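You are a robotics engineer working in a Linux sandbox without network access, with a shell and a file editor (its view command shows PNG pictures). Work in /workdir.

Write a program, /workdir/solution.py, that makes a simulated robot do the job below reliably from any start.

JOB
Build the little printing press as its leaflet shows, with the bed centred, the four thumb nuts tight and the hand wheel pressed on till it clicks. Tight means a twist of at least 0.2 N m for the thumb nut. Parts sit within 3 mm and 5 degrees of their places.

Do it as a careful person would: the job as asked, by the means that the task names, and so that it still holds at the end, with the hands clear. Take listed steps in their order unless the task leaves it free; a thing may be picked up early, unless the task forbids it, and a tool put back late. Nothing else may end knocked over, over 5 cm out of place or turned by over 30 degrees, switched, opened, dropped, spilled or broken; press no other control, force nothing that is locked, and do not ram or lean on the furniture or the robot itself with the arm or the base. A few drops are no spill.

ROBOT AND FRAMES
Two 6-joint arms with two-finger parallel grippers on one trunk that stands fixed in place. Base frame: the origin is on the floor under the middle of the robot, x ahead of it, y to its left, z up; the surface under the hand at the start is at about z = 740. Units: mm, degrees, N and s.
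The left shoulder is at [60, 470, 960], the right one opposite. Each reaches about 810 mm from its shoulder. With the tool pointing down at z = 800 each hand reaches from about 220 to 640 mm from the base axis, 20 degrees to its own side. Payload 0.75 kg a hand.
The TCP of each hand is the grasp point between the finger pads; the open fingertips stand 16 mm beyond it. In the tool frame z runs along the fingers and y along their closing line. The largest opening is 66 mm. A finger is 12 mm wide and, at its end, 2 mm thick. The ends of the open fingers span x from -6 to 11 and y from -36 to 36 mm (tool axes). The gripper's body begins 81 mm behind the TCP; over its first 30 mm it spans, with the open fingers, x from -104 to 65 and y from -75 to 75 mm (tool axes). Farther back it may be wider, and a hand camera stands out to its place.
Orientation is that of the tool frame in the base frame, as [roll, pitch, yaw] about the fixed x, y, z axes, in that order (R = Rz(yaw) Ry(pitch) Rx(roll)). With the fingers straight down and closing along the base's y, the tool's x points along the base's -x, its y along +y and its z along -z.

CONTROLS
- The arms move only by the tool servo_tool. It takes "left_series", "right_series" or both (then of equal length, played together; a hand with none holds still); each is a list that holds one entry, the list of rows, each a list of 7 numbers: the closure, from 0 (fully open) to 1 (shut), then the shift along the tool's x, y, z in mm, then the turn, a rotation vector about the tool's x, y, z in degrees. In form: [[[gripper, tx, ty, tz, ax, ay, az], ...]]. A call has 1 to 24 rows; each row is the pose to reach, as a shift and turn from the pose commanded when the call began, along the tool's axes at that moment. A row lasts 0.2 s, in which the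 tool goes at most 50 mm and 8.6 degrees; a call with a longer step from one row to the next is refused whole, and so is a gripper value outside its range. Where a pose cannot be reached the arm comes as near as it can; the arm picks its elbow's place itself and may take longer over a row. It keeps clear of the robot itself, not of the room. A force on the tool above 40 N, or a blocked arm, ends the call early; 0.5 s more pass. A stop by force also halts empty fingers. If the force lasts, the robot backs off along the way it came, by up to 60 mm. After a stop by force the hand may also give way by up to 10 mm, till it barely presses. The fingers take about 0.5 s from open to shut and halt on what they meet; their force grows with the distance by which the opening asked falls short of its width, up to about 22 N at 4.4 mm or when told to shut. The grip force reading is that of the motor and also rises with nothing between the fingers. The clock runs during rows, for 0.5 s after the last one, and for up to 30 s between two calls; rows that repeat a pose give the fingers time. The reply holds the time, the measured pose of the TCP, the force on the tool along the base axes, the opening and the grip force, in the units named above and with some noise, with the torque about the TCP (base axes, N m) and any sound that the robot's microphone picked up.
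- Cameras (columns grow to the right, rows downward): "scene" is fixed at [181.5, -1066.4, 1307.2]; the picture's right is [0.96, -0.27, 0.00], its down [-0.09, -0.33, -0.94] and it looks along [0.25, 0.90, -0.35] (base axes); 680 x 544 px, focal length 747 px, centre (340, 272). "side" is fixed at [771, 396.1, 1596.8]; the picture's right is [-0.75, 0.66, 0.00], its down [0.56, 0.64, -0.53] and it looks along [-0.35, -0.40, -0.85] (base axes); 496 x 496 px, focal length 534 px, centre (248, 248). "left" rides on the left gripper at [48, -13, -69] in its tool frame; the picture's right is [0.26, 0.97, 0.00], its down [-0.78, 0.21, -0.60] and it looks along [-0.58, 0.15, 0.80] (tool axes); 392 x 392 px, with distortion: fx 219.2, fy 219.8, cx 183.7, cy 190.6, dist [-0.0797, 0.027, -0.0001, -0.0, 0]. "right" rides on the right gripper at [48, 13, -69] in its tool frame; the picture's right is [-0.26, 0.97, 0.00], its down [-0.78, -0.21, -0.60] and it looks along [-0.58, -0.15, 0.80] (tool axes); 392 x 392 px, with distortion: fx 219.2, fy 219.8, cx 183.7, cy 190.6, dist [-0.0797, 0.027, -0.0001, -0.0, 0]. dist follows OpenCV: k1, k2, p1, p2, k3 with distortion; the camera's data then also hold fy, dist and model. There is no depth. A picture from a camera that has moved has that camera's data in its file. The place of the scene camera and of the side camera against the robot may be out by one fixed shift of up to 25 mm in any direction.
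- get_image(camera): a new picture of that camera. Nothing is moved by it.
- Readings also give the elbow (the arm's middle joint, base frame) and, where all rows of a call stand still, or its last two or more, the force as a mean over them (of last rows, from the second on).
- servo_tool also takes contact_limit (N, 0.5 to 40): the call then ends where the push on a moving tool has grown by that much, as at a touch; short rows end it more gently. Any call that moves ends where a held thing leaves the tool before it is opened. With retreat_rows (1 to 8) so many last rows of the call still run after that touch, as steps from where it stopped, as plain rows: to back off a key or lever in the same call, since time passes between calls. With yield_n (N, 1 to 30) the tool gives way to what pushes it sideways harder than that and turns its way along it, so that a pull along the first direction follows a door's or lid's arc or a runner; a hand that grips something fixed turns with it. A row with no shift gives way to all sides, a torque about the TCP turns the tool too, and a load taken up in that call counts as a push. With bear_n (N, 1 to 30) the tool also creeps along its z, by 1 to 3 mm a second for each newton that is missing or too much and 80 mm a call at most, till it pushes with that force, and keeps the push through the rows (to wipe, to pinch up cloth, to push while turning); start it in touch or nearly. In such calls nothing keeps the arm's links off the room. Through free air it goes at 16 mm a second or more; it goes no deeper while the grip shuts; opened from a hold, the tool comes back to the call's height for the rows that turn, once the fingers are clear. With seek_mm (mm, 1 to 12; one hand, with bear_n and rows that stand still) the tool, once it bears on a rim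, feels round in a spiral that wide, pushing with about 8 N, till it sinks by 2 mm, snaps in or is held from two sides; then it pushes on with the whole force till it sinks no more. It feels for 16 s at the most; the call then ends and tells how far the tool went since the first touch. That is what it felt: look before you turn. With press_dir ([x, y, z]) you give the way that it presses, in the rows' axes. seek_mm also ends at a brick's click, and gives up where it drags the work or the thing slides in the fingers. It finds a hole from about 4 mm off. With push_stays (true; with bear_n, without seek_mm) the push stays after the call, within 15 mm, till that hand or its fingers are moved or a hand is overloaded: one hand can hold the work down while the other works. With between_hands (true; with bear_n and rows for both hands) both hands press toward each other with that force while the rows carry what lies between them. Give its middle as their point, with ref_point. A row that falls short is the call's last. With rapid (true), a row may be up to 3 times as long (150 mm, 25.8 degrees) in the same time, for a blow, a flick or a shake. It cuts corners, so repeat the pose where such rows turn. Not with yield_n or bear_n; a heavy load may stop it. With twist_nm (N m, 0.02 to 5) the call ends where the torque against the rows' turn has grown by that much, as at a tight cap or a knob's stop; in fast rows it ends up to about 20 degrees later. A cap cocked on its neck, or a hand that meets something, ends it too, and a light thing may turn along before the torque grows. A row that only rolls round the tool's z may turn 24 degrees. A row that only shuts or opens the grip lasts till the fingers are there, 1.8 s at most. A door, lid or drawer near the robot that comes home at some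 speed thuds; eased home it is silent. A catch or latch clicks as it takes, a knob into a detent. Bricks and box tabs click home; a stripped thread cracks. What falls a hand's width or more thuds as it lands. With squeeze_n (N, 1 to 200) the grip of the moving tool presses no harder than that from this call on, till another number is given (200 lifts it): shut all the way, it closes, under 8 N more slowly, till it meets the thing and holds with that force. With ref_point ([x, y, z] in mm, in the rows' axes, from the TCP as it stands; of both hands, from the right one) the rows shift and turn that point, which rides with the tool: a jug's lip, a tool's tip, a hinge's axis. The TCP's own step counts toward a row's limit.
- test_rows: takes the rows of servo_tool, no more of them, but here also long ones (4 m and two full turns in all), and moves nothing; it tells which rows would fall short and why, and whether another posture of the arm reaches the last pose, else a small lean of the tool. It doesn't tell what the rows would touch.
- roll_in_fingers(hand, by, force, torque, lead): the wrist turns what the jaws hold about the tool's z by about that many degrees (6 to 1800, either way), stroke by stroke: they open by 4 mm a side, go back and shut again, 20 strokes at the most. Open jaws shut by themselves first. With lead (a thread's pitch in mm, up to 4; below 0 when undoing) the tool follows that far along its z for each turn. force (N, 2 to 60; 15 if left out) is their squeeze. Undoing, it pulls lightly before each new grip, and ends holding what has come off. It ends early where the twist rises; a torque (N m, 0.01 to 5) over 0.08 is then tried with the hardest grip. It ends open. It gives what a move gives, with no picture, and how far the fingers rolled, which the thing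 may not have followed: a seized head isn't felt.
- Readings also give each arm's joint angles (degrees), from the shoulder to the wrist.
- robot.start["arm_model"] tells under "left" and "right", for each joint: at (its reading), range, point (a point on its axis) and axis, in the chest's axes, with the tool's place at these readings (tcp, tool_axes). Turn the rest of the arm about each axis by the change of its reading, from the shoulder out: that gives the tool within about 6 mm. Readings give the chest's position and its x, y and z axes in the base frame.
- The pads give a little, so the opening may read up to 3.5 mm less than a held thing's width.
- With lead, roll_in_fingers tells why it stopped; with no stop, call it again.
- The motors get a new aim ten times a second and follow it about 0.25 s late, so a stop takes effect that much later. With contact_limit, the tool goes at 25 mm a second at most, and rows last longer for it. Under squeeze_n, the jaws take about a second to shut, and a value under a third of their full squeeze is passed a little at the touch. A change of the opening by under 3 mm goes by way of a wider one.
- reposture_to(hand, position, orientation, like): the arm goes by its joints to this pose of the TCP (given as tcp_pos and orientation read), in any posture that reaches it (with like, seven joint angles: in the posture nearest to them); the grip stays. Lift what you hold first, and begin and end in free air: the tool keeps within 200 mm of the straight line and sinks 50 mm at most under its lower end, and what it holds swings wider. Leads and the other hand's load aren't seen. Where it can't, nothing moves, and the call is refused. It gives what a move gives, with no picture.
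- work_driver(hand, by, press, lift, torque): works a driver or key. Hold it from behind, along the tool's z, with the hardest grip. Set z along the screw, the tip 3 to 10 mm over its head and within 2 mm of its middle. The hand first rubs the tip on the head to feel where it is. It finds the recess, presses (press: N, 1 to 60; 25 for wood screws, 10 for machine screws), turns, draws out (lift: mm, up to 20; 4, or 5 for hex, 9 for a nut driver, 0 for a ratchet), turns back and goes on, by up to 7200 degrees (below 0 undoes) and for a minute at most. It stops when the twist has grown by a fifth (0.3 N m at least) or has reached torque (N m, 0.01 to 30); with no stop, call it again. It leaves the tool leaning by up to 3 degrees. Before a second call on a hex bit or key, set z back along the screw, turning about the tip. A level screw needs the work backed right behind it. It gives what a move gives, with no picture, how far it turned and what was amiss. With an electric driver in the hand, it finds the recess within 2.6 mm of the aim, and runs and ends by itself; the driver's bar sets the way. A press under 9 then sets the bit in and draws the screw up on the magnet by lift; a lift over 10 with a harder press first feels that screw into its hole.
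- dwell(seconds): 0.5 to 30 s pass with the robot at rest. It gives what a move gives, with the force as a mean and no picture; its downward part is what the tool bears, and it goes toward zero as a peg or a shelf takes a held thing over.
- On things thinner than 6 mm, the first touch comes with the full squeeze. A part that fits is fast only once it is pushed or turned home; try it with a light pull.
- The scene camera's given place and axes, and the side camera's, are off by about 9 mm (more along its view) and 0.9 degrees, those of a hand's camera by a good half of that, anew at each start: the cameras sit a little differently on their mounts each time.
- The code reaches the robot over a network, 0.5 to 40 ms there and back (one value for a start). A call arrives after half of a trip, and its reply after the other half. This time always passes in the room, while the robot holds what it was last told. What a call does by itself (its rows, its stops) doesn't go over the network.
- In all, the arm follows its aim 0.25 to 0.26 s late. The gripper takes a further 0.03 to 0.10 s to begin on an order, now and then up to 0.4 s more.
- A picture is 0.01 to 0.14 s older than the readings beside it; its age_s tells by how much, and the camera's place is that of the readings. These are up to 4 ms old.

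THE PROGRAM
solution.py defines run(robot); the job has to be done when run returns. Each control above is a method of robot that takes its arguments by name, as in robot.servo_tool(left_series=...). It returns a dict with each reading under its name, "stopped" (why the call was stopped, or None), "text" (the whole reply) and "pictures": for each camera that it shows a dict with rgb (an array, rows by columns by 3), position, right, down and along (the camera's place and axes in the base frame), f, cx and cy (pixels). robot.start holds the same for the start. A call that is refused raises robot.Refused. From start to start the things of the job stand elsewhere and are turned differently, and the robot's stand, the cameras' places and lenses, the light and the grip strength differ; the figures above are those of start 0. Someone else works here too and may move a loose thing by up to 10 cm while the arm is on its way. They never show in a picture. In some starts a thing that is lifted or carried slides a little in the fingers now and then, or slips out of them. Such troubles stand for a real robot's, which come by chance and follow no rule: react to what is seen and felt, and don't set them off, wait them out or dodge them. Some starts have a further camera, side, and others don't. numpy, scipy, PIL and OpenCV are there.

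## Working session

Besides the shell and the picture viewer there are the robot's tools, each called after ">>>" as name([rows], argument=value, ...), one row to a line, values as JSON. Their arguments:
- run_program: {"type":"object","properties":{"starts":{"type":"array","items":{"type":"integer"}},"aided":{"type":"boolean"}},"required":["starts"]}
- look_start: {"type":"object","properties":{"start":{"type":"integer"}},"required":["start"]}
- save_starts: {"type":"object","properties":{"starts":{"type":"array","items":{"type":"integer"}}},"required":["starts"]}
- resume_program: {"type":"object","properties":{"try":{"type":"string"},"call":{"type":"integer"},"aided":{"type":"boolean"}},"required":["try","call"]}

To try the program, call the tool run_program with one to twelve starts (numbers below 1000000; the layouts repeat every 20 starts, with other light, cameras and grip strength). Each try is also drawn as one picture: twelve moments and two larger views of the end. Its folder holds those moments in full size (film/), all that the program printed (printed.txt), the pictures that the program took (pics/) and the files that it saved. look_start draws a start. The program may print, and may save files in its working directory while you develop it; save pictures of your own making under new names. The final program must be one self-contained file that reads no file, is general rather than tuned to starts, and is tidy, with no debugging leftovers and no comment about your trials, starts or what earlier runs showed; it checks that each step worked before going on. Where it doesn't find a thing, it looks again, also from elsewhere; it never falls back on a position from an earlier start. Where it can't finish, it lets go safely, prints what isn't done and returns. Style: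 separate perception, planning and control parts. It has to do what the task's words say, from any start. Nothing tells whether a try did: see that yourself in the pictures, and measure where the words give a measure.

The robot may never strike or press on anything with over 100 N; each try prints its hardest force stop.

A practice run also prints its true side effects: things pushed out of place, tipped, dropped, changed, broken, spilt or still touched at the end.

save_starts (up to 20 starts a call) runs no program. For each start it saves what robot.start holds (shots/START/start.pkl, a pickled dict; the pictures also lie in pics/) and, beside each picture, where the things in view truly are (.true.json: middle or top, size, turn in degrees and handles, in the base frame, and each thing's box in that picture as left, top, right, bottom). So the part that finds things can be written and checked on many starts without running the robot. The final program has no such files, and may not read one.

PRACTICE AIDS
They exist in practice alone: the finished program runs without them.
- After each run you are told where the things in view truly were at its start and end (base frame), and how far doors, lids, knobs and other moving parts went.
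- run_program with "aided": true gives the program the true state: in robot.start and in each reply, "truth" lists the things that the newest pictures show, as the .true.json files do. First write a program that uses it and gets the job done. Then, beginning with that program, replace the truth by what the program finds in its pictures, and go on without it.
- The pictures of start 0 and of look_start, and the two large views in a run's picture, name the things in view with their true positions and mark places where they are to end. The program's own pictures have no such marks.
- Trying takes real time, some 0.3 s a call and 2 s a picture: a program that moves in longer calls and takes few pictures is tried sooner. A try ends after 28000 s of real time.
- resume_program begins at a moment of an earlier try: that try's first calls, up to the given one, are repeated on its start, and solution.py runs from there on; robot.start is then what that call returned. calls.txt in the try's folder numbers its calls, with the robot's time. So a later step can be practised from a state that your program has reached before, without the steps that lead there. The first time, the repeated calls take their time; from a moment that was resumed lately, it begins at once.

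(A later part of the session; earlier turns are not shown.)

```bash
cd /workdir && cat src/e_hand.py
```

```text
# ======================================================================================================
# Control: looking, taking and putting
# ======================================================================================================

# Hand poses (x, y, z, yaw, pitch) from which the left camera sees its half of the table; the right mirrors them.
VIEWS = ((340, 110, 930, -15, -5), (450, 110, 930, -20, 0), (545, 150, 905, -8, 5), (550, 260, 915, 0, 0),
         (480, 310, 920, 0, -5), (340, 300, 930, 0, -10))
MORE_VIEWS = ((260, 40, 950, -20, -10), (400, 20, 930, -50, 5), (250, 200, 930, 0, -15), (520, 420, 920, 10, 0),
              (380, 430, 930, 10, -5), (230, 360, 930, 0, -15), (600, 200, 880, -15, 18))
PARK = (230, 380, 980, 0, 10)
SLIP = (4, 0.2, 4, 0.4, 6, 0.4)                 # how a held part may have moved, in the tool's axes
UNGUIDED = ("black roller", "bed", "silver roller")       # nothing leads these to their places
DROOP = np.array([1.4, -0.5])                   # how the hand sinks and swerves as it starts to push the wheel on
THREAD_PITCH, WRIST_END = 1.25, 165
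TIGHT = 0.32                                    # N m as read: the twist asked for, and the wrist's own friction
PECKS = [(0, 0), (0, 0)] + [(r * np.cos(a), r * np.sin(a)) for r, n in ((1.3, 5), (2.6, 9))
                            for a in np.linspace(0, 2 * np.pi, n, endpoint=False)]


def mirrored(hand, x, y, z, yaw, pitch):
    return pose((x, SIDE[hand] * y, z), downward(SIDE[hand] * yaw, pitch))


def other(hand):
    return HANDS[hand == "left"]


def nearest_hands(place):
    return HANDS if place[1] > 0 else HANDS[::-1]


class Worker:
    """The skills that the leaflet's steps are made of."""

    def __init__(self, robot):
        self.scene = Scene(robot.start)
        self.planner = Planner(self.scene)
        self.rig = Rig(robot, self.scene.linkages)
        self.arms = self.rig.arms
        self.parked = dict.fromkeys(HANDS, False)
        self.asides = {hand: np.zeros(2) for hand in HANDS}     # how far off the studs have been found
        self.manner = None      # of the grasp that was tried last

    @property
    def base(self):
        return self.scene.find("base")[0]

    def load(self, hand):
        return next((thing for thing in self.scene.things if thing.holder == hand), None)

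    def look(self, hand, doubted=None):
        doubted, load = dict(doubted or {}), self.load(hand)
        if load:
            doubted[load] = outer_spreads(load.local, *SLIP)
            self.scene.loosen(load, doubted[load] / 100)
        self.scene.observe(hand, self.rig.robot.get_image(camera=hand)["pictures"][hand], doubted)
        if load:
            load.unseen = 0 if load.fit else load.unseen + 1

    def lose(self, thing):
        """Notes that a thing has fallen, somewhere below where it was."""
        frame = self.scene.frame(thing)
        note("DROPPED", thing, frame[:3, 3])
        self.scene.put(thing, None, pose((*frame[:2, 3], TABLE + STANDING[thing.kind]), frame[:3, :3]), np.eye(6))
        thing.lost = True

    def park(self, hand):
        if not self.parked[hand]:
            self.arms[hand].sweep(self.planner.route(hand, mirrored(hand, *PARK), self.load(hand)), 40)
            self.parked[hand] = True

    def travel(self, hand, target, alone=True, lowest=TABLE):
        if alone:
            self.park(other(hand))
        self.parked[hand] = False
        self.arms[hand].sweep(self.planner.route(hand, target, self.load(hand), lowest))

    def rise(self, hand, height):
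        arm = self.arms[hand]
        way = Z if self.load(hand) else exit_way(arm.tool)
        arm.line(self.planner.within_reach(hand, shifted(arm.tool, way * height)), free=False)

    def survey(self):
        for hand in HANDS:
            for view in VIEWS:
                self.travel(hand, mirrored(hand, *view))
                self.look(hand)
        for kind in self.scene.missing():
            self.search(kind)

    def search(self, kind):
        """Looks till all of a kind are known: where a picture hints at one, where one last was, then everywhere."""
        scene, tours = self.scene, []
        lasts = [scene.frame(thing)[:3, 3] for thing in scene.strayed(kind)]
        views = [(hand, mirrored(hand, *view)) for hand in HANDS for view in MORE_VIEWS + VIEWS]
        if lasts:
            views.sort(key=lambda view: np.linalg.norm(apply(view[1], (-25, 0, 150))[:2] - lasts[0][:2]))
        while views and kind in scene.missing():
            hints = [hint.frame[:3, 3] for hint in sorted(scene.hints, key=lambda hint: -hint.score) if hint.kind == kind]
            scene.sought = kind
            self.peer(*(self.next_lookout(hints + lasts, tours) or views.pop(0)))
            scene.sought = None
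        if len(scene.find(kind)) < COUNTS[kind] and len(LIES[kind]) > 1:
            scene.add(kind).lost = True         # from now on it is looked for in any way of lying

    def next_lookout(self, places, tours):
        """The hand and pose for a look at the first of the places that is not yet seen from all sides, or None.
        tours keeps the places visited so far, each with the looks that are left for it."""
        for place in places:
            if len(tours) < 8 and all(np.linalg.norm((place - old)[:2]) > 30 for old, _ in tours):
                looks = [(hand, tool) for hand in nearest_hands(place) for tool in self.planner.lookouts(hand, place)]
                tours.append((place, looks[:4]))
            for old, looks in tours:
                if looks and np.linalg.norm((place - old)[:2]) <= 30:
                    return looks.pop(0)
        return None

    def peer(self, hand, tool):
        self.arms[hand].closure = 0.0
        try:
            self.travel(hand, tool, lowest=890)
        except Trouble:
            return
        self.look(hand)

    def sight_base(self, hand):
        """Looks at the base, from other places too if it is hidden or has moved; tells whether it has stayed."""
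        start, before = self.arms[hand].tool, self.scene.frame(self.base)
        shifts = [(0, 0, 0), (-30, 90, 20), (-30, -90, 20), (40, 70, 40), (40, -70, 40)]
        for tried, shift in enumerate(shifts + shifts):
            if tried:
                self.travel(hand, shifted(start, shift), lowest=900)
            self.base.lost |= tried == 4
            self.look(hand)
            signs = [thing.fit for thing in self.scene.riders(self.base) if thing.fit and thing.fit.convincing(0.14)]
            if self.base.fit or len(signs) > 1 or any(fit.support > 0.85 and fit.length > 80 for fit in signs):
                return not tried and np.abs(offset(before, self.scene.frame(self.base))).max() < 6
        self.base.lost = True
        raise Trouble("the base is not where it was")

    def miss(self, thing):
        """Notes that a thing does not show where it should; it may have been moved or knocked over."""
        self.scene.hand_over(thing, None)
        thing.lost = True

    def take(self, hand, thing, goals, final=False):
        """Grips a thing by a grasp that suits one of the goals; returns the frame at which it is to be put."""
        arm, scene = self.arms[hand], self.scene
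        for _ in range(4):
            plan, expected = self.planner.transfer(hand, thing, goals, final), scene.frame(thing)
            if plan is None:
                raise Trouble(f"the {hand} hand has no grasp for the {thing}")
            grasp, tool = plan.grasp, plan.turn @ plan.grasp.tool
            arm.closure, self.manner = 0.0, grasp.manner
            way = exit_way(expected @ tool)
            self.travel(hand, shifted(expected @ tool, way * 55))
            self.look(hand)
            if not thing.fit:
                self.miss(thing)
                raise Trouble(f"the {thing} is not where it was")
            change = np.abs(offset(expected, scene.frame(thing)))
            if change[3:].max() > 90:
                raise Trouble(f"the {thing} lies the other way round")
            if change.max() < 8:
                break
        arm.closure = max(1 - (grasp.width + 2 * grasp.room) / OPENING, 0)
        expected = scene.frame(thing)
        arm.line(shifted(expected @ tool, way * 28))
        self.look(hand)
        if thing.lost or np.abs(offset(expected, scene.frame(thing))).max() > 12:
            raise Trouble(f"the {thing} is no longer where it was")
        target, slack = scene.frame(thing) @ tool, min(1.5, grasp.room / 3)
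        if arm.settle(shifted(target, way * 26), (slack, slack, 4, 2, 2, 2), TIP) > 2:
            raise Trouble(f"the fingers do not line up with the {thing}")
        if arm.line(target, 5) or arm.settle(target, (1.5, 1.5, 1.2, 2, 2, 2), TIP, 2) > 3.5:
            raise Trouble(f"the fingers do not get down about the {thing}")
        if arm.grip(0, squeeze_n=200):
            arm.grip(0)
        note("pick", hand, thing, scene.frame(thing)[:3, 3], "tilt", round(np.degrees(np.arccos(-target[2, 2]))), grasp.width, arm.linkage.width, self.rig.reply["clock"])
        if not grasp.width - 5 < arm.linkage.width < grasp.width + (6 if "roller" in thing.kind else 3.5):
            self.miss(thing)
            raise Trouble(f"the fingers did not close on the {thing}")
        local = inverse(arm.tool) @ scene.frame(thing) @ plan.turn
        local[:3, :3] = rot(np.cross(local[:3, :3] @ grasp.tool[:3, 1], Y) / RAD) @ local[:3, :3]
        local[1, 3] = inverse(grasp.tool)[1, 3]
        scene.put(thing, hand, local, outer_spreads(local, 2, 0.3, 1.5, 0.5, 2, 0.5))
        thing.grasp, thing.unseen, arm.held = grasp, 0, min(arm.linkage.width, grasp.width)
        return plan.goal

    def pick(self, hand, thing, goals, final=False):
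        goal = self.take(hand, thing, goals, final)
        self.rise(hand, 35)
        self.look(hand)
        return goal

    def release(self, hand, thing, holder, local, cov):
        """Lets go of a thing that stands at a pose in its new holder, and draws the hand up."""
        self.arms[hand].grip(thing.grasp.width + 2 * HOLDS[thing.kind].ease)
        self.scene.put(thing, holder, local, cov)
        self.rise(hand, 40)

    def set_down(self, hand, thing, frame):
        """Stands the held thing on the table."""
        arm, scene = self.arms[hand], self.scene
        self.travel(hand, shifted(frame, Z * 35) @ inverse(thing.local))
        self.look(hand)
        arm.line(shifted(frame, Z * 8) @ inverse(thing.local))
        arm.settle(shifted(frame, Z * 6) @ inverse(thing.local), (6, 6, 2, 2, 2, 6), thing.local[:3, 3], 2)
        arm.line(shifted(frame, Z * -1.5) @ inverse(thing.local), 3, free=False, contact_limit=16)
        frame = pose((*scene.frame(thing)[:2, 3], frame[2, 3]), frame[:3, :3])
        self.release(hand, thing, None, frame, outer_spreads(frame, 3, 3, 0.2, 0.2, 0.2, 3))
        self.look(hand)
        if not thing.fit:
            self.miss(thing)
            self.search(thing.kind)

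    def shift(self, thing, hands, wish, avoid=()):
        """Moves a loose thing to a free place near the wished-for one, and stands it upright there. One that cannot be
        righted in one go is stood on its end, or else moved as it lies. Tells whether any of this could be done."""
        planner, ups = self.planner, (self.scene.frame(thing) @ symmetries(thing.kind))[:, 2, :3]
        lies = [AXES] + [lie for lie in [max(LIES[thing.kind], key=lambda lie: (ups @ lie[2]).max())] if lie is not AXES]
        if thing.kind not in ROUND and np.abs(ups[:, 1]).max() < 0.7 and len(lies) > 1:
            lies.insert(1, rot(ON_END))
        for (stage, lie), hand in itertools.product(enumerate(lies), hands):
            for frames in planner.free_places(hand, thing, lie, wish, avoid):
                if stage and planner.transfer(hand, thing, frames):
                    goals = planner.free_places(hand, thing, lies[stage - 1], frames[0][:2, 3], avoid)[0]
                    frames = [frame for frame in frames if planner.transfer(hand, thing, goals, frame=frame)]
                elif stage:
                    continue
                if frames and planner.transfer(hand, thing, frames):
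                    self.set_down(hand, thing, self.pick(hand, thing, frames))
                    return True
        return False

    def aim(self, thing, seat, height, aside=(0, 0)):
        """The tool's pose that brings the held thing to a height on its way into its seat."""
        return self.scene.frame(self.base) @ shifted(seat.local, seat.way @ (*aside, height)) @ inverse(thing.local)

    def astray(self, thing, seat):
        """A thing's shift and turn from its seat, in the axes of its way in."""
        frame = inverse(self.scene.frame(self.base)) @ self.scene.frame(thing)
        return np.r_[(frame[:3, 3] - seat.local[:3, 3]) @ seat.way, rotvec(frame @ inverse(seat.local)) @ seat.way]

    def approach(self, hand, thing, seat):
        """Brings the held thing to the start of its way in, with the base in sight."""
        for attempt in range(3):
            self.travel(hand, shifted(self.aim(thing, seat, seat.entry + 12), Z * seat.drop))
            if attempt == 2 or self.sight_base(hand):
                break
        self.arms[hand].line(self.aim(thing, seat, seat.entry + 12))
        self.look(hand)

    def hover(self, hand, thing, seat, aside):
        """Lines the held thing up just short of its first touch."""
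        arm, along = self.arms[hand], self.scene.frame(self.base)[:3, :3] @ seat.way[:, 2]
        foot = apply(thing.local, seat.way[:, 2] @ seat.local[:3, :3] * -min(STANDING[thing.kind], 20))
        arm.line(self.aim(thing, seat, seat.entry + 6, aside), 3)
        arm.settle(self.aim(thing, seat, seat.entry + 3.5, aside), (*(0.5 + np.abs(along)), 1, 1, 0.7), foot)

    def insert(self, hand, thing, seat, height):
        """Feels for the way in, and slides the thing along it to a height short of its seat."""
        self.approach(hand, thing, seat)
        on_studs = thing.kind in ("saddle", "spacer", "clamp", "nut")
        for peck in PECKS:
            if thing.unseen > 1:
                raise Trouble(f"the {thing} has shifted in the fingers")
            middle = self.asides[hand] * on_studs - DROOP * (thing.kind == "wheel")
            aside = middle + np.multiply(peck, thing.kind not in UNGUIDED)
            self.hover(hand, thing, seat, aside)
            note("peck", thing, np.round(aside, 1), self.astray(thing, seat))
            if self.slide(hand, thing, seat, height, aside, middle) or self.rig.snapped:
                self.asides[hand] += on_studs * 0.4 * (self.astray(thing, seat)[:2].clip(-1.5, 1.5) - self.asides[hand])
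                return
            self.arms[hand].line(self.aim(thing, seat, seat.entry + 14, aside), 5, free=False)
            if not self.sight_base(hand):
                self.approach(hand, thing, seat)
        raise Trouble(f"the {thing} does not go in")

    def slide(self, hand, thing, seat, height, aside, middle):
        """Slides the thing in, easing it past the ledge where a stud's thread ends; false if it does not go in."""
        arm, lag, catches = self.arms[hand], None, 0
        ledge = THREAD_END + STANDING[thing.kind] - seat.local[2, 3]
        goal = seat.entry - 1.5
        while catches < 7:
            stopped = arm.line(self.aim(thing, seat, goal - (lag or 0), aside), 4, free=False)
            *astray, level = self.astray(thing, seat)[:3]
            note("   slide", round(goal, 1), lag and round(lag, 1), self.astray(thing, seat), self.rig.reply[hand + "_force"])
            caught = lag is not None and level > goal + 2.2
            if level < height + (3.5 if caught else 0.3):
                return np.abs(astray).max() < (1.8 if thing.kind in UNGUIDED else 3.5 if thing.kind == "wheel" else np.inf)
            if stopped == "out of reach":
                raise Trouble(f"the {hand} arm cannot bring the {thing} to its place")
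            if caught and level > seat.entry - 4.5:
                return False
            if caught:
                catches += 1
                aside = middle + np.array(PECKS[catches]) * 0.7 - 0.4 * (astray - middle)
                arm.line(self.aim(thing, seat, level + 7, aside), 3, free=False)
                goal = level - 4.5
                continue
            lag = np.clip((lag or 0) + level - goal, -1, 3.5)
            aside = aside - 0.6 * np.array(astray) if thing.kind in UNGUIDED else (aside + astray) / 2 if level < ledge - 2.5 else aside
            stride = 4.5 if level > seat.entry - 4.5 else 20
            goal = max(min(height - 1, level - 4), level - stride, min(ledge, level) - 4.5 if level > ledge - 2 else -np.inf)
        return False

    def around(self, hand, nut, height, aside=0.0):
        """The tool's pose, upright and rolled as it is, with the fingers about a nut or that much above it."""
        axes = self.arms[hand].tool[:3, :3]
        axes = rot(np.cross(axes[:, 2], -Z) / RAD) @ axes
        return pose(self.scene.frame(nut)[:3, 3] + Z * (height + HOLDS["nut"].tip) - axes @ (aside, 0, TIP[2]), axes)

    def regrip(self, hand, nut, twist, aside):
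        """Opens the fingers, rolls the wrist back, and takes a nut on its stud anew."""
        arm = self.arms[hand]
        arm.grip(42)
        arm.anchor()
        arm.roll(twist)
        self.look(hand)
        target = self.around(hand, nut, -1.2, aside)
        if arm.tool[2, 3] > target[2, 3] + 4:
            arm.line(target, 6)
        arm.settle(target, (1.2, 1.2, 1.4, 1.5, 1.5, 20), TIP, 3)
        arm.grip(0, squeeze_n=200)
        if not 21 < arm.linkage.width < 29:
            if not nut.fit and arm.linkage.width < 12:
                self.lose(nut)
            raise Trouble("the fingers did not close on the nut")

    def stroke(self, hand, nut, seat):
        """Turns a nut as far as the wrist goes, slowly where its seat may be near; tells whether it met resistance."""
        arm = self.arms[hand]
        start = arm.twist
        clear = start + (self.astray(nut, seat)[2] - 3.6) / THREAD_PITCH * 360
        stopped = clear > start + 30 and arm.roll(min(clear, WRIST_END), twist_nm=0.2)
        while not stopped and arm.twist < WRIST_END - 8:
            stopped = arm.roll(min(arm.twist + 180, WRIST_END), 8, twist_nm=0.11)
        nut.local = shifted(nut.local, Z * (start - arm.twist) / 360 * THREAD_PITCH)
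        self.scene.loosen(nut, spreads(0, 0, 0.5, 0, 0, 0))
        self.scene.loosen(self.base, spreads(0.5, 0.5, 0, 0, 0, 0.3) * (16 if stopped else 1))
        note("   stroke", round(start), round(arm.twist), self.astray(nut, seat)[:3], self.rig.reply[hand + "_moment"][2], arm.linkage.width, (stopped or "")[:60])
        if arm.linkage.width < 21:
            raise Trouble("the fingers slid off the nut")
        return bool(stopped)

    def wring(self, hand):
        """Turns a seated nut on by a few degrees at a time; returns the greatest twist that it took."""
        arm, twists = self.arms[hand], []
        for twist in arm.twist + np.arange(3, 22, 3):
            arm.roll(twist, 1.5)
            twists.append(self.rig.reply[hand + "_moment"][2])
            if twists[-1] > TIGHT + 0.08:
                break
        note("   wring", twists, self.rig.reply.get("heard"))
        arm.roll(arm.twist)
        self.scene.loosen(self.base, spreads(2, 2, 0, 0, 0, 1.5))
        return max(twists)

    def screw_down(self, hand, nut, seat):
        """Runs a nut down its stud stroke by stroke, and tightens it."""
        arm, seated, tries = self.arms[hand], False, 0
        if np.linalg.norm(apply(arm.tool, TIP) - self.scene.frame(nut)[:3, 3]) > 50:
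            place = self.scene.frame(nut)[:3, 3]
            self.travel(hand, pose(place + Z * 60, downward(heading(place - arm.linkage.shoulder) / 2)))
            self.sight_base(hand)
        for _ in range(18):
            self.regrip(hand, nut, -30 if seated else -WRIST_END, 2.5 if seated else 1)
            if not seated:
                seated = self.stroke(hand, nut, seat)
                continue
            twist, tries = self.wring(hand), tries + 1
            if twist > TIGHT - 0.02 * (tries - 1):
                arm.grip(42)
                self.rise(hand, 40)
                self.look(hand)
                note("tight", twist, self.astray(nut, seat), self.rig.reply["clock"])
                if self.astray(nut, seat)[2] > 4.5:
                    raise Trouble("a nut binds before it is down")
                return
            seated = twist > 0.2
        raise Trouble("a nut does not get tight")

    def press_on(self, hand, wheel, seat):
        """Presses the wheel on, harder and harder till it clicks, and then draws the roller back to its middle."""
        arm, outward = self.arms[hand], self.scene.frame(self.base)[:3, :3] @ seat.way[:, 2]
        for force in (3, 5, 7, 8.5, 10, 12):
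            if self.rig.snapped or self.astray(wheel, seat)[2] < -7:
                break
            self.rig.play({arm: [arm.straining(-outward * force, wheel.local[:3, 3])] * 3})
            note("   press", force, self.astray(wheel, seat), self.rig.reply[hand + "_force"], self.rig.reply.get("heard"))
        self.rig.play({arm: [arm.straining(outward * 0, wheel.local[:3, 3])]})
        self.scene.loosen(self.base, spreads(2, 2, 0, 0, 0, 1.5))
        for _ in range(4):
            self.look(hand)
            level = self.astray(wheel, seat)[2]
            note("   pressed", self.astray(wheel, seat), self.rig.snapped)
            if not self.rig.snapped or abs(level) < 1:
                return
            arm.line(shifted(arm.tool, outward * -level.clip(-3, 3)), free=False)
```

```bash
cd /workdir && cat src/f_job.py
```

```text
# ======================================================================================================
# The job
# ======================================================================================================

ATTEMPTS = 12
BED_LEVEL = 60.6
BENCH = pose((312, 10, TABLE), rot(Z * -108))       # where both hands reach all of the base from above


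# A part's place on the base. It comes in along the z axis of way and first touches at the height entry above its
# place; drop is how much higher than that the hand arrives.
Seat = collections.namedtuple("Seat", "kind hand local entry drop way")


def seat(kind, hand, place, yaw, entry, way=AXES):
    drop = max(STUD_TOP + STANDING[kind] - place[2] - entry * way[2, 2], 0) + 12
    return Seat(kind, hand, pose(place, rot(Z * yaw)), entry, drop, way)


def on_studs(kind, floor, ys=(0,)):
    return [seat(kind, hand, (-SIDE[hand] * STUD_X, y, floor + STANDING[kind]), 0, STUD_TOP - floor)
            for hand in HANDS for y in ys]


LEAFLET = [
    *on_studs("saddle", PLATE),
    seat("black roller", "right", (0, 0, 39), 90, 8),
    seat("rest", "left", (0, REST_Y, PLATE + 23), 90, 10), seat("rest", "right", (0, -REST_Y, PLATE + 23), 90, 10),
    *on_studs("spacer", 39),
    seat("bed", "left", (0, 0.7, BED_LEVEL), 0, 6),
    seat("silver roller", "right", (0, 0, 83.6), -90, 6),
    *on_studs("clamp", 84),
    *on_studs("nut", 106, (STUD_Y, -STUD_Y)),
    seat("wheel", "right", (AXLE_COLLAR + HUB_FACE, 0, 83.6), -90, AXLE_END - AXLE_COLLAR, rot(Y * 90)),
]


SHORT = {"saddle": 4, "nut": 10, "wheel": 5}        # how far short of its seat a part's slide ends
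# How well a seat fixes a part, along the part's own axes.
LEEWAY = {"black roller": (0.4, 1, 0.4), "silver roller": (0.4, 1, 0.4), "bed": (1, 1.2, 0.4), "nut": (0.4, 0.4, 2),
          "wheel": (0.4, 1.5, 0.4)}


class Builder(Worker):
    """Follows the leaflet."""

    def __init__(self, robot):
        super().__init__(robot)
        self.mounted = {}       # the part that sits at each step's seat

    def way_to_bench(self, count=12):
        start = self.scene.frame(self.base)
        turn = wrapped(heading(BENCH[:3, 0]) - heading(start[:3, 0]))
        return [pose(start[:3, 3] + share * (BENCH - start)[:3, 3], rot(Z * turn * share) @ start[:3, :3])
                for share in np.linspace(0, 1, count + 1)]

    def clear_way(self, mover, way):
        """Moves aside the loose parts that stand where the mover will pass; way() gives its frames."""
        for _ in range(12):
            self.find_strays()
            things = self.planner.in_the_way(way(), mover.shape, 18, self.base, mover)
            if not things:
                return
            thing = max(things, key=lambda t: STANDING[t.kind])
            twins = sorted(self.scene.find(thing.kind), key=lambda t: -self.scene.frame(t)[1, 3])
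            hand = HANDS[twins.index(thing) >= len(twins) / 2]
            avoid = [apply(frame, mover.shape.skeleton * 1.25)[::4, :2] for frame in way()]
            if not self.shift(thing, (hand, other(hand)), (270, SIDE[hand] * 230), avoid):
                self.make_room(thing, avoid)
        raise Trouble(f"the way for the {mover} does not get clear")

    def stud_grip(self, hand, frame):
        stud = apply(frame, (-SIDE[hand] * STUD_X, -STUD_Y, 62 if len(self.mounted) < 6 else 114))
        axes = downward(heading(stud - self.scene.linkages[hand].shoulder) - SIDE[hand] * 38, 38)
        return pose(stud - axes @ (2, 0, 8), axes)

    def draw_base(self):
        """Draws the base to the bench with both hands, each holding a near stud."""
        self.require("base")
        scene, base = self.scene, self.base
        self.clear_way(base, self.way_to_bench)
        for hand in HANDS:
            arm = self.arms[hand]
            arm.closure = 0.4
            self.travel(hand, shifted(self.stud_grip(hand, scene.frame(base)), Z * 105), alone=hand == "left")
            self.look(hand)
            arm.line(self.stud_grip(hand, scene.frame(base)), 15)
            arm.settle(self.stud_grip(hand, scene.frame(base)), (2, 2, 3, 3, 3, 3), tries=2)
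            arm.grip(0, squeeze_n=200)
            note("stud", arm.linkage.width)
        passed = []
        for _ in range(6):
            passed.append(base.local)
            way = self.way_to_bench(40)
            distance = np.linalg.norm(way[-1][:3, 3] - way[0][:3, 3])
            if distance < 25:
                break
            way = way[1:][:int(40 * 110 / distance)]
            way = way[::-1][::int(200 / distance) + 1][::-1]
            stopped = self.rig.play({arm: arm.lead(arm.through([self.stud_grip(hand, frame) for frame in way]))
                                     for hand, arm in self.arms.items()})
            left, right = (apply(self.arms[hand].tool, (2, 0, 8)) for hand in HANDS)
            axes = rot(Z * heading(right - left))
            base.local = pose((*((left + right) / 2 + axes[:, 1] * STUD_Y)[:2], TABLE), axes)
            note("drag", stopped, way[-1][:3, 3], heading(way[-1][:3, 0]), base.local[:3, 3], heading(axes[:, 0]), left, right, [a.linkage.width for a in self.arms.values()])
        self.rig.play({arm: [arm.angles] for arm in self.arms.values()})
        scene.put(base, None, base.local, spreads(6, 6, 0.2, 0.2, 0.2, 4))
        for hand in HANDS:
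            self.arms[hand].grip(30)
            self.rise(hand, 110)
            self.look(hand)
            self.park(hand)
        for thing in self.planner.in_the_way(passed + [base.local], base.shape, 15, base):
            self.miss(thing)
        self.find_strays()

    def find_strays(self):
        for kind in ORDER:
            if self.scene.strayed(kind):
                self.search(kind)

    def draw_bed(self, hand, bed):
        """Draws the bed toward the shoulder under two fingertips, as it is too flat for a leaning grasp."""
        arm, scene = self.arms[hand], self.scene

        def way():
            outward = (scene.frame(bed)[:3, 3] - arm.linkage.shoulder) * (1, 1, 0)
            return [shifted(scene.frame(bed), unit(outward) * length)
                    for length in np.linspace(0, min(535 - np.linalg.norm(outward), -40), 7)]

        def touch(frame, height):
            outward = (scene.frame(bed)[:3, 3] - arm.linkage.shoulder)[:2]
            axes = downward(heading(outward), np.degrees(np.arcsin(np.clip((np.linalg.norm(outward) - 570) / 200, 0, 0.7))))
            return pose(frame[:3, 3] + Z * (STANDING["bed"] + height + 5 * abs(axes[2, 0])) - axes @ TIP, axes)

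        self.clear_way(bed, way)
        arm.closure = 0.0
        self.travel(hand, touch(scene.frame(bed), 60))
        self.look(hand)
        arm.closure = 0.55
        arm.line(touch(scene.frame(bed), 8))
        arm.line(touch(scene.frame(bed), -5), 3, free=False)
        start = arm.tool[:3, 3]
        note("press bed", apply(arm.tool, TIP), self.rig.reply[hand + "_force"])
        arm.follow(arm.through([touch(frame, -5) for frame in way()[1:]]), free=False)
        note("drawn bed", apply(arm.tool, TIP), self.rig.reply[hand + "_force"])
        scene.put(bed, None, shifted(bed.local, (arm.tool[:3, 3] - start) * (1, 1, 0)), spreads(5, 5, 0.2, 0.2, 0.2, 5))
        self.rise(hand, 70)
        arm.grip(OPENING)
        self.look(hand)

    def require(self, kind):
        """The things of a kind that are yet to be mounted; they are looked for if need be."""
        self.search(kind)
        things = [thing for thing in self.scene.find(kind) if not thing.lost and thing.holder is None]
        if not things:
            raise Missing(f"a {kind} is not to be found")
        return things

    def goal(self, seat):
        return self.scene.frame(self.base) @ shifted(seat.local, Z * SHORT.get(seat.kind, 0))

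    def choose(self, seat):
        """A part for the seat and the hand to take it. One that has tipped over or is out of reach is dealt with first."""
        scene = self.scene
        for _ in range(6):
            things = self.require(seat.kind)
            thing = max(things, key=lambda t: 1e3 * self.on_base(t) + SIDE[seat.hand] * scene.frame(t)[1, 3])
            place = scene.frame(thing)[:3, 3]
            hands = nearest_hands(place)
            for hand in dict.fromkeys((seat.hand, hands[0])):
                if self.planner.transfer(hand, thing, [self.goal(seat)], True):
                    return hand, thing
            if seat.kind == "bed" and np.linalg.norm((place - scene.linkages[hands[0]].shoulder)[:2]) > 540:
                self.draw_bed(hands[0], thing)
            elif not self.shift(thing, dict.fromkeys((seat.hand, *hands)), (350, SIDE[seat.hand] * 220)):
                self.make_room(thing)
        raise Trouble(f"no hand gets a grasp on the {seat.kind}")

    def on_base(self, thing):
        return np.abs((inverse(self.scene.frame(self.base)) @ self.scene.frame(thing))[:2, 3]).max() < 90

    def make_room(self, thing, avoid=()):
        """Moves away a loose part that stands too near for the fingers to get at a thing."""
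        frame = self.scene.frame(thing)
        keep_out = [frame[:3, 3] + cuboid((-80, -80, 0), (80, 80, 1)).corners, *avoid]
        for margin in (10, 25, 50):
            for neighbour in self.planner.in_the_way([frame], thing.shape, margin, self.base, thing):
                hands = nearest_hands(frame[:3, 3])
                if self.shift(neighbour, hands, (300, SIDE[hands[0]] * 260), keep_out):
                    return
        self.miss(thing)
        raise Trouble(f"the fingers cannot get at the {thing}")

    def sits(self, thing, seat):
        """Whether a part is at its seat; a nut or the wheel may stand short of it."""
        astray, short = self.astray(thing, seat), {"nut": 14, "wheel": 8}.get(seat.kind, 0)
        astray[2] -= astray[2].clip(0, short)
        upright = seat.kind in ROUND or (self.scene.frame(thing) @ symmetries(seat.kind))[:, 2, 2].max() > np.cos(4.6 * RAD)
        return upright and np.linalg.norm(astray[:3]) < (2.4 if "roller" in seat.kind else 5)

    def leave(self, hand, thing, seat):
        """Lets go of a part at its seat and checks that it sits there, in doubt from a second place."""
        level = self.astray(thing, seat)[2].clip(-3, 12) if seat.kind in ("nut", "wheel") else 0
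        settled = shifted(seat.local, seat.way[:, 2] * level), spreads(*LEEWAY.get(seat.kind, (0.4,) * 3), 0.3, 0.3, 0.3)
        self.release(hand, thing, self.base, *settled)
        self.scene.loosen(self.base, spreads(1, 1, 0, 0, 0, 0.7))
        for lookout in itertools.chain([None], self.planner.lookouts(hand, self.scene.frame(thing)[:3, 3])):
            if lookout is not None:
                self.scene.put(thing, self.base, *settled)
                self.peer(hand, lookout)
            self.look(hand, {thing: spreads(2, 2, 2, 1, 1, 2)})
            note("seated", thing, self.astray(thing, seat), thing.fit and np.array(thing.fit[3:6]) * 100, self.rig.reply["clock"])
            if thing.fit and self.sits(thing, seat):
                if seat.kind in BLOCKS and np.abs(self.astray(thing, seat)).max() > 1.2:
                    self.scene.put(thing, self.base, *settled)
                return
            if thing.fit and lookout is not None:
                break
        self.scene.hand_over(thing, None)
        raise Trouble(f"the {thing} does not sit at its place")

    def grip_for(self, hand, thing, seat, grip):
        """Grips a part for its seat; returns the seat, turned to suit the way that the part is held."""
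        goal = self.goal(seat)
        return seat._replace(local=seat.local @ inverse(goal) @ grip(hand, thing, [goal], True))

    def fit_part(self, step):
        """Fetches a step's part and puts it in its seat."""
        seat = LEAFLET[step]
        hand, thing = self.choose(seat)
        turned = self.grip_for(hand, thing, seat, self.pick)
        self.rig.snapped = False
        self.insert(hand, thing, turned, SHORT.get(seat.kind, 0))
        self.mounted[step] = thing
        try:
            if seat.kind == "wheel":
                self.press_on(hand, thing, turned)
        finally:
            self.leave(hand, thing, seat)

    def secure(self, wheel, seat):
        """Takes the wheel anew as long as it has not clicked, or holds the roller off its middle."""
        for _ in range(3):
            if self.rig.snapped and abs(self.astray(wheel, seat)[2]) < 2:
                return
            turned = self.grip_for(seat.hand, wheel, seat, self.take)
            try:
                self.press_on(seat.hand, wheel, turned)
            finally:
                self.leave(seat.hand, wheel, seat)
        if not self.rig.snapped:
            raise Trouble("the wheel does not click home")

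    def gauge_bed(self, bed, seat):
        """Measures from above how far the bed lies from the middle of the base."""
        for hand in HANDS:
            for lookout in self.planner.lookouts(hand, self.scene.frame(self.base)[:3, 3]):
                self.scene.put(bed, self.base, seat.local, spreads(1.5, 6, 0.4, 0.3, 0.3, 1))
                self.peer(hand, lookout)
                if bed.fit and self.scene.cov[bed.slot[1], bed.slot[1]] < 1:
                    note("gauge", self.astray(bed, seat), np.array(bed.fit[3:6]) * 100, self.scene.cov[bed.slot[1], bed.slot[1]], self.rig.reply["clock"])
                    return np.linalg.norm(self.astray(bed, seat)[:2])
        self.miss(bed)
        raise Trouble("the bed does not show on its rests")

    def centre_bed(self, slack):
        """Slides the bed to the middle if it lies farther from there than the slack."""
        bed, centred = self.scene.find("bed")[0], seat("bed", "left", (0, 0, BED_LEVEL), 0, 0)
        for limit in np.linspace(slack, 2.8, 5):
            if self.gauge_bed(bed, centred) < limit:
                return
            goal = self.goal(centred)
            hand = "left" if self.planner.transfer("left", bed, [goal], True) else "right"
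            self.take(hand, bed, [goal], True)
            try:
                target = shifted(self.arms[hand].tool, (goal - self.scene.frame(bed))[:3, 3] * (1, 1, 0))
                self.arms[hand].settle(target, (0.5, 0.5, 1, 0.7, 0.7, 0.7), bed.local[:3, 3])
                note("slid", self.astray(bed, centred))
            finally:
                self.release(hand, bed, self.base, centred.local, np.eye(6))
        raise Trouble("the bed does not get centred")

    def mount(self, step):
        """Does a step of the leaflet, or what a failed try has left of it."""
        seat = LEAFLET[step]
        self.require("base")
        if not self.planner.reaches(seat.hand, seat.kind, shifted(self.goal(seat), Z * seat.entry * seat.way[2, 2])):
            self.draw_base()
        if step in self.mounted and self.mounted[step].holder is None:
            del self.mounted[step]
        if step not in self.mounted:
            for thing in self.require(seat.kind):
                if seat.kind in ("nut", "wheel") and self.sits(thing, seat):
                    self.scene.hand_over(thing, self.base)
                    self.mounted[step] = thing
        if step not in self.mounted:
            self.fit_part(step)
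        if seat.kind == "bed":
            self.centre_bed(1.6)
        if seat.kind == "nut":
            self.screw_down(seat.hand, self.mounted[step], seat)
        if seat.kind == "wheel":
            self.secure(self.mounted[step], seat)

    def put_away(self, hand, thing):
        """Stands a held part on a free place, in any way that the grasp allows, to be looked at afresh."""
        self.rise(hand, max(905 - self.arms[hand].tool[2, 3], 10))
        obstacles, grasp = self.planner.obstacles(thing), thing.grasp._replace(tool=inverse(thing.local))
        for lie in LIES[thing.kind]:
            for frames in self.planner.free_places(hand, thing, lie, (330, SIDE[hand] * 230)):
                frames = np.concatenate([frame @ symmetries(thing.kind) for frame in frames])
                _, i = self.planner.best_frame(hand, frames, grasp, HOLDS[thing.kind].ease, obstacles, TABLE, 60)
                if i is not None:
                    self.set_down(hand, thing, frames[i])
                    thing.lost = True
                    return
        raise Trouble(f"there is no place for the {thing}")

    def free_hands(self):
        """Empties the hands and draws them up, after a step has failed."""
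        for hand, arm in self.arms.items():
            thing = self.load(hand)
            if thing:
                arm.grip(0)
                if abs(arm.linkage.width - thing.grasp.width) > 5:
                    self.lose(thing)
                else:
                    arm.held = arm.linkage.width
                    self.put_away(hand, thing)
            if not self.parked[hand]:
                arm.grip(min(max(arm.linkage.width + 12, 30), OPENING))
                self.rise(hand, np.clip(900 - arm.tool[2, 3], 5, 50))

    def persist(self, step, *arguments):
        """Tries a step again and again, putting right what each failure has left."""
        misses = 0
        self.planner.failures.clear()
        for attempt in range(ATTEMPTS):
            try:
                if attempt:
                    self.free_hands()
                    self.find_strays()
                return step(*arguments)
            except SETBACKS as trouble:
                note("TROUBLE", trouble, self.rig.reply["clock"], "" if isinstance(trouble, Trouble) else __import__("traceback").format_exc())
                misses += isinstance(trouble, Missing)
                self.planner.berth += 6 * self.rig.hemmed
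                self.planner.failures[self.manner] += 1
                self.rig.hemmed, self.manner = False, None
                if attempt == ATTEMPTS - 1 or misses > 1:
                    raise

    def withdraw(self):
        self.free_hands()
        for hand in HANDS:
            self.park(hand)


def run(robot):
    builder = Builder(robot)
    tasks = [("finding the parts", builder.survey), ("drawing the base near", builder.draw_base),
             *((seat.kind, builder.mount, step) for step, seat in enumerate(LEAFLET)),
             ("the last check of the bed", builder.centre_bed, 2.7)]
    try:
        while tasks:
            builder.persist(*tasks[0][1:])
            del tasks[0]
        print("The press is built.")
    except SETBACKS as trouble:
        print(f"Stopped, because {trouble}. Not done: " + ", ".join(task[0] for task in tasks) + ".")
    try:
        builder.persist(builder.withdraw)
    except SETBACKS as trouble:
        print(f"The hands could not be cleared: {trouble}.")
```

```bash
cd /workdir && awk '/== 3 rest/{f=1} f' runs/030_start145/notes.txt | grep -v "^   slide" | cut -c1-220 | head -120
```

```text
== 3 rest call 205 clock 281.2 real 332
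pick right rest [ 580.3 -314.3  762.8] tilt 0 20 19.2 293.7
ARMED rest {'in': 'sweep', 'share': 0.35424317938722116}
TROUBLE let go on purpose 298.1 
DROPPED rest [ 515.7 -186.2  898.3]
pick right rest [ 517.4 -183.   752.7] tilt 7 40 39.4 321.4
pick right rest [ 292.2 -226.4  750. ] tilt 32 40 44.2 342.6
TROUBLE the fingers did not close on the rest 342.6 
pick right rest [ 293.2 -228.   750. ] tilt 32 40 44.2 360.0
TROUBLE the fingers did not close on the rest 360.0 
pick right rest [ 293.4 -229.6  750.2] tilt 0 40 38.8 379.1
pick right rest [ 290.8 -230.3  750.1] tilt 32 40 44.0 400.8
TROUBLE the fingers did not close on the rest 400.8 
pick right rest [ 291.6 -232.1  750.2] tilt 0 40 39.6 423.1
pick right rest [ 290.8 -229.1  750.1] tilt 32 40 44.3 444.3
TROUBLE the fingers did not close on the rest 444.3 
pick right rest [ 291.8 -229.4  750. ] tilt 32 40 44.3 462.6
TROUBLE the fingers did not close on the rest 462.6 
pick right rest [ 293.  -230.7  750. ] tilt 32 40 44.0 482.8
TROUBLE the fingers did not close on the rest 482.8 
pick right rest [ 293.6 -232.4  750.1] tilt 0 40 39.2 505.8
pick right rest [ 290.7 -230.2  750.1] tilt 32 40 44.1 530.7
TROUBLE the fingers did not close on the rest 530.7 
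pick right rest [ 291.1 -232.6  750.1] tilt 0 40 38.8 555.1
pick right rest [ 291.7 -230.   750. ] tilt 32 40 44.2 580.1
TROUBLE the fingers did not close on the rest 580.1 
pick right rest [ 292.5 -231.7  750. ] tilt 32 40 44.0 599.6
TROUBLE the fingers did not close on the rest 599.6 
pick right rest [ 293.6 -232.2  750.1] tilt 0 40 39.3 622.2
pick right rest [ 290.8 -230.7  750.1] tilt 32 40 44.1 645.0
TROUBLE the fingers did not close on the rest 645.0 
pick right rest [ 291.7 -231.1  750. ] tilt 32 40 45.1 664.3
TROUBLE the fingers did not close on the rest 664.3 
```

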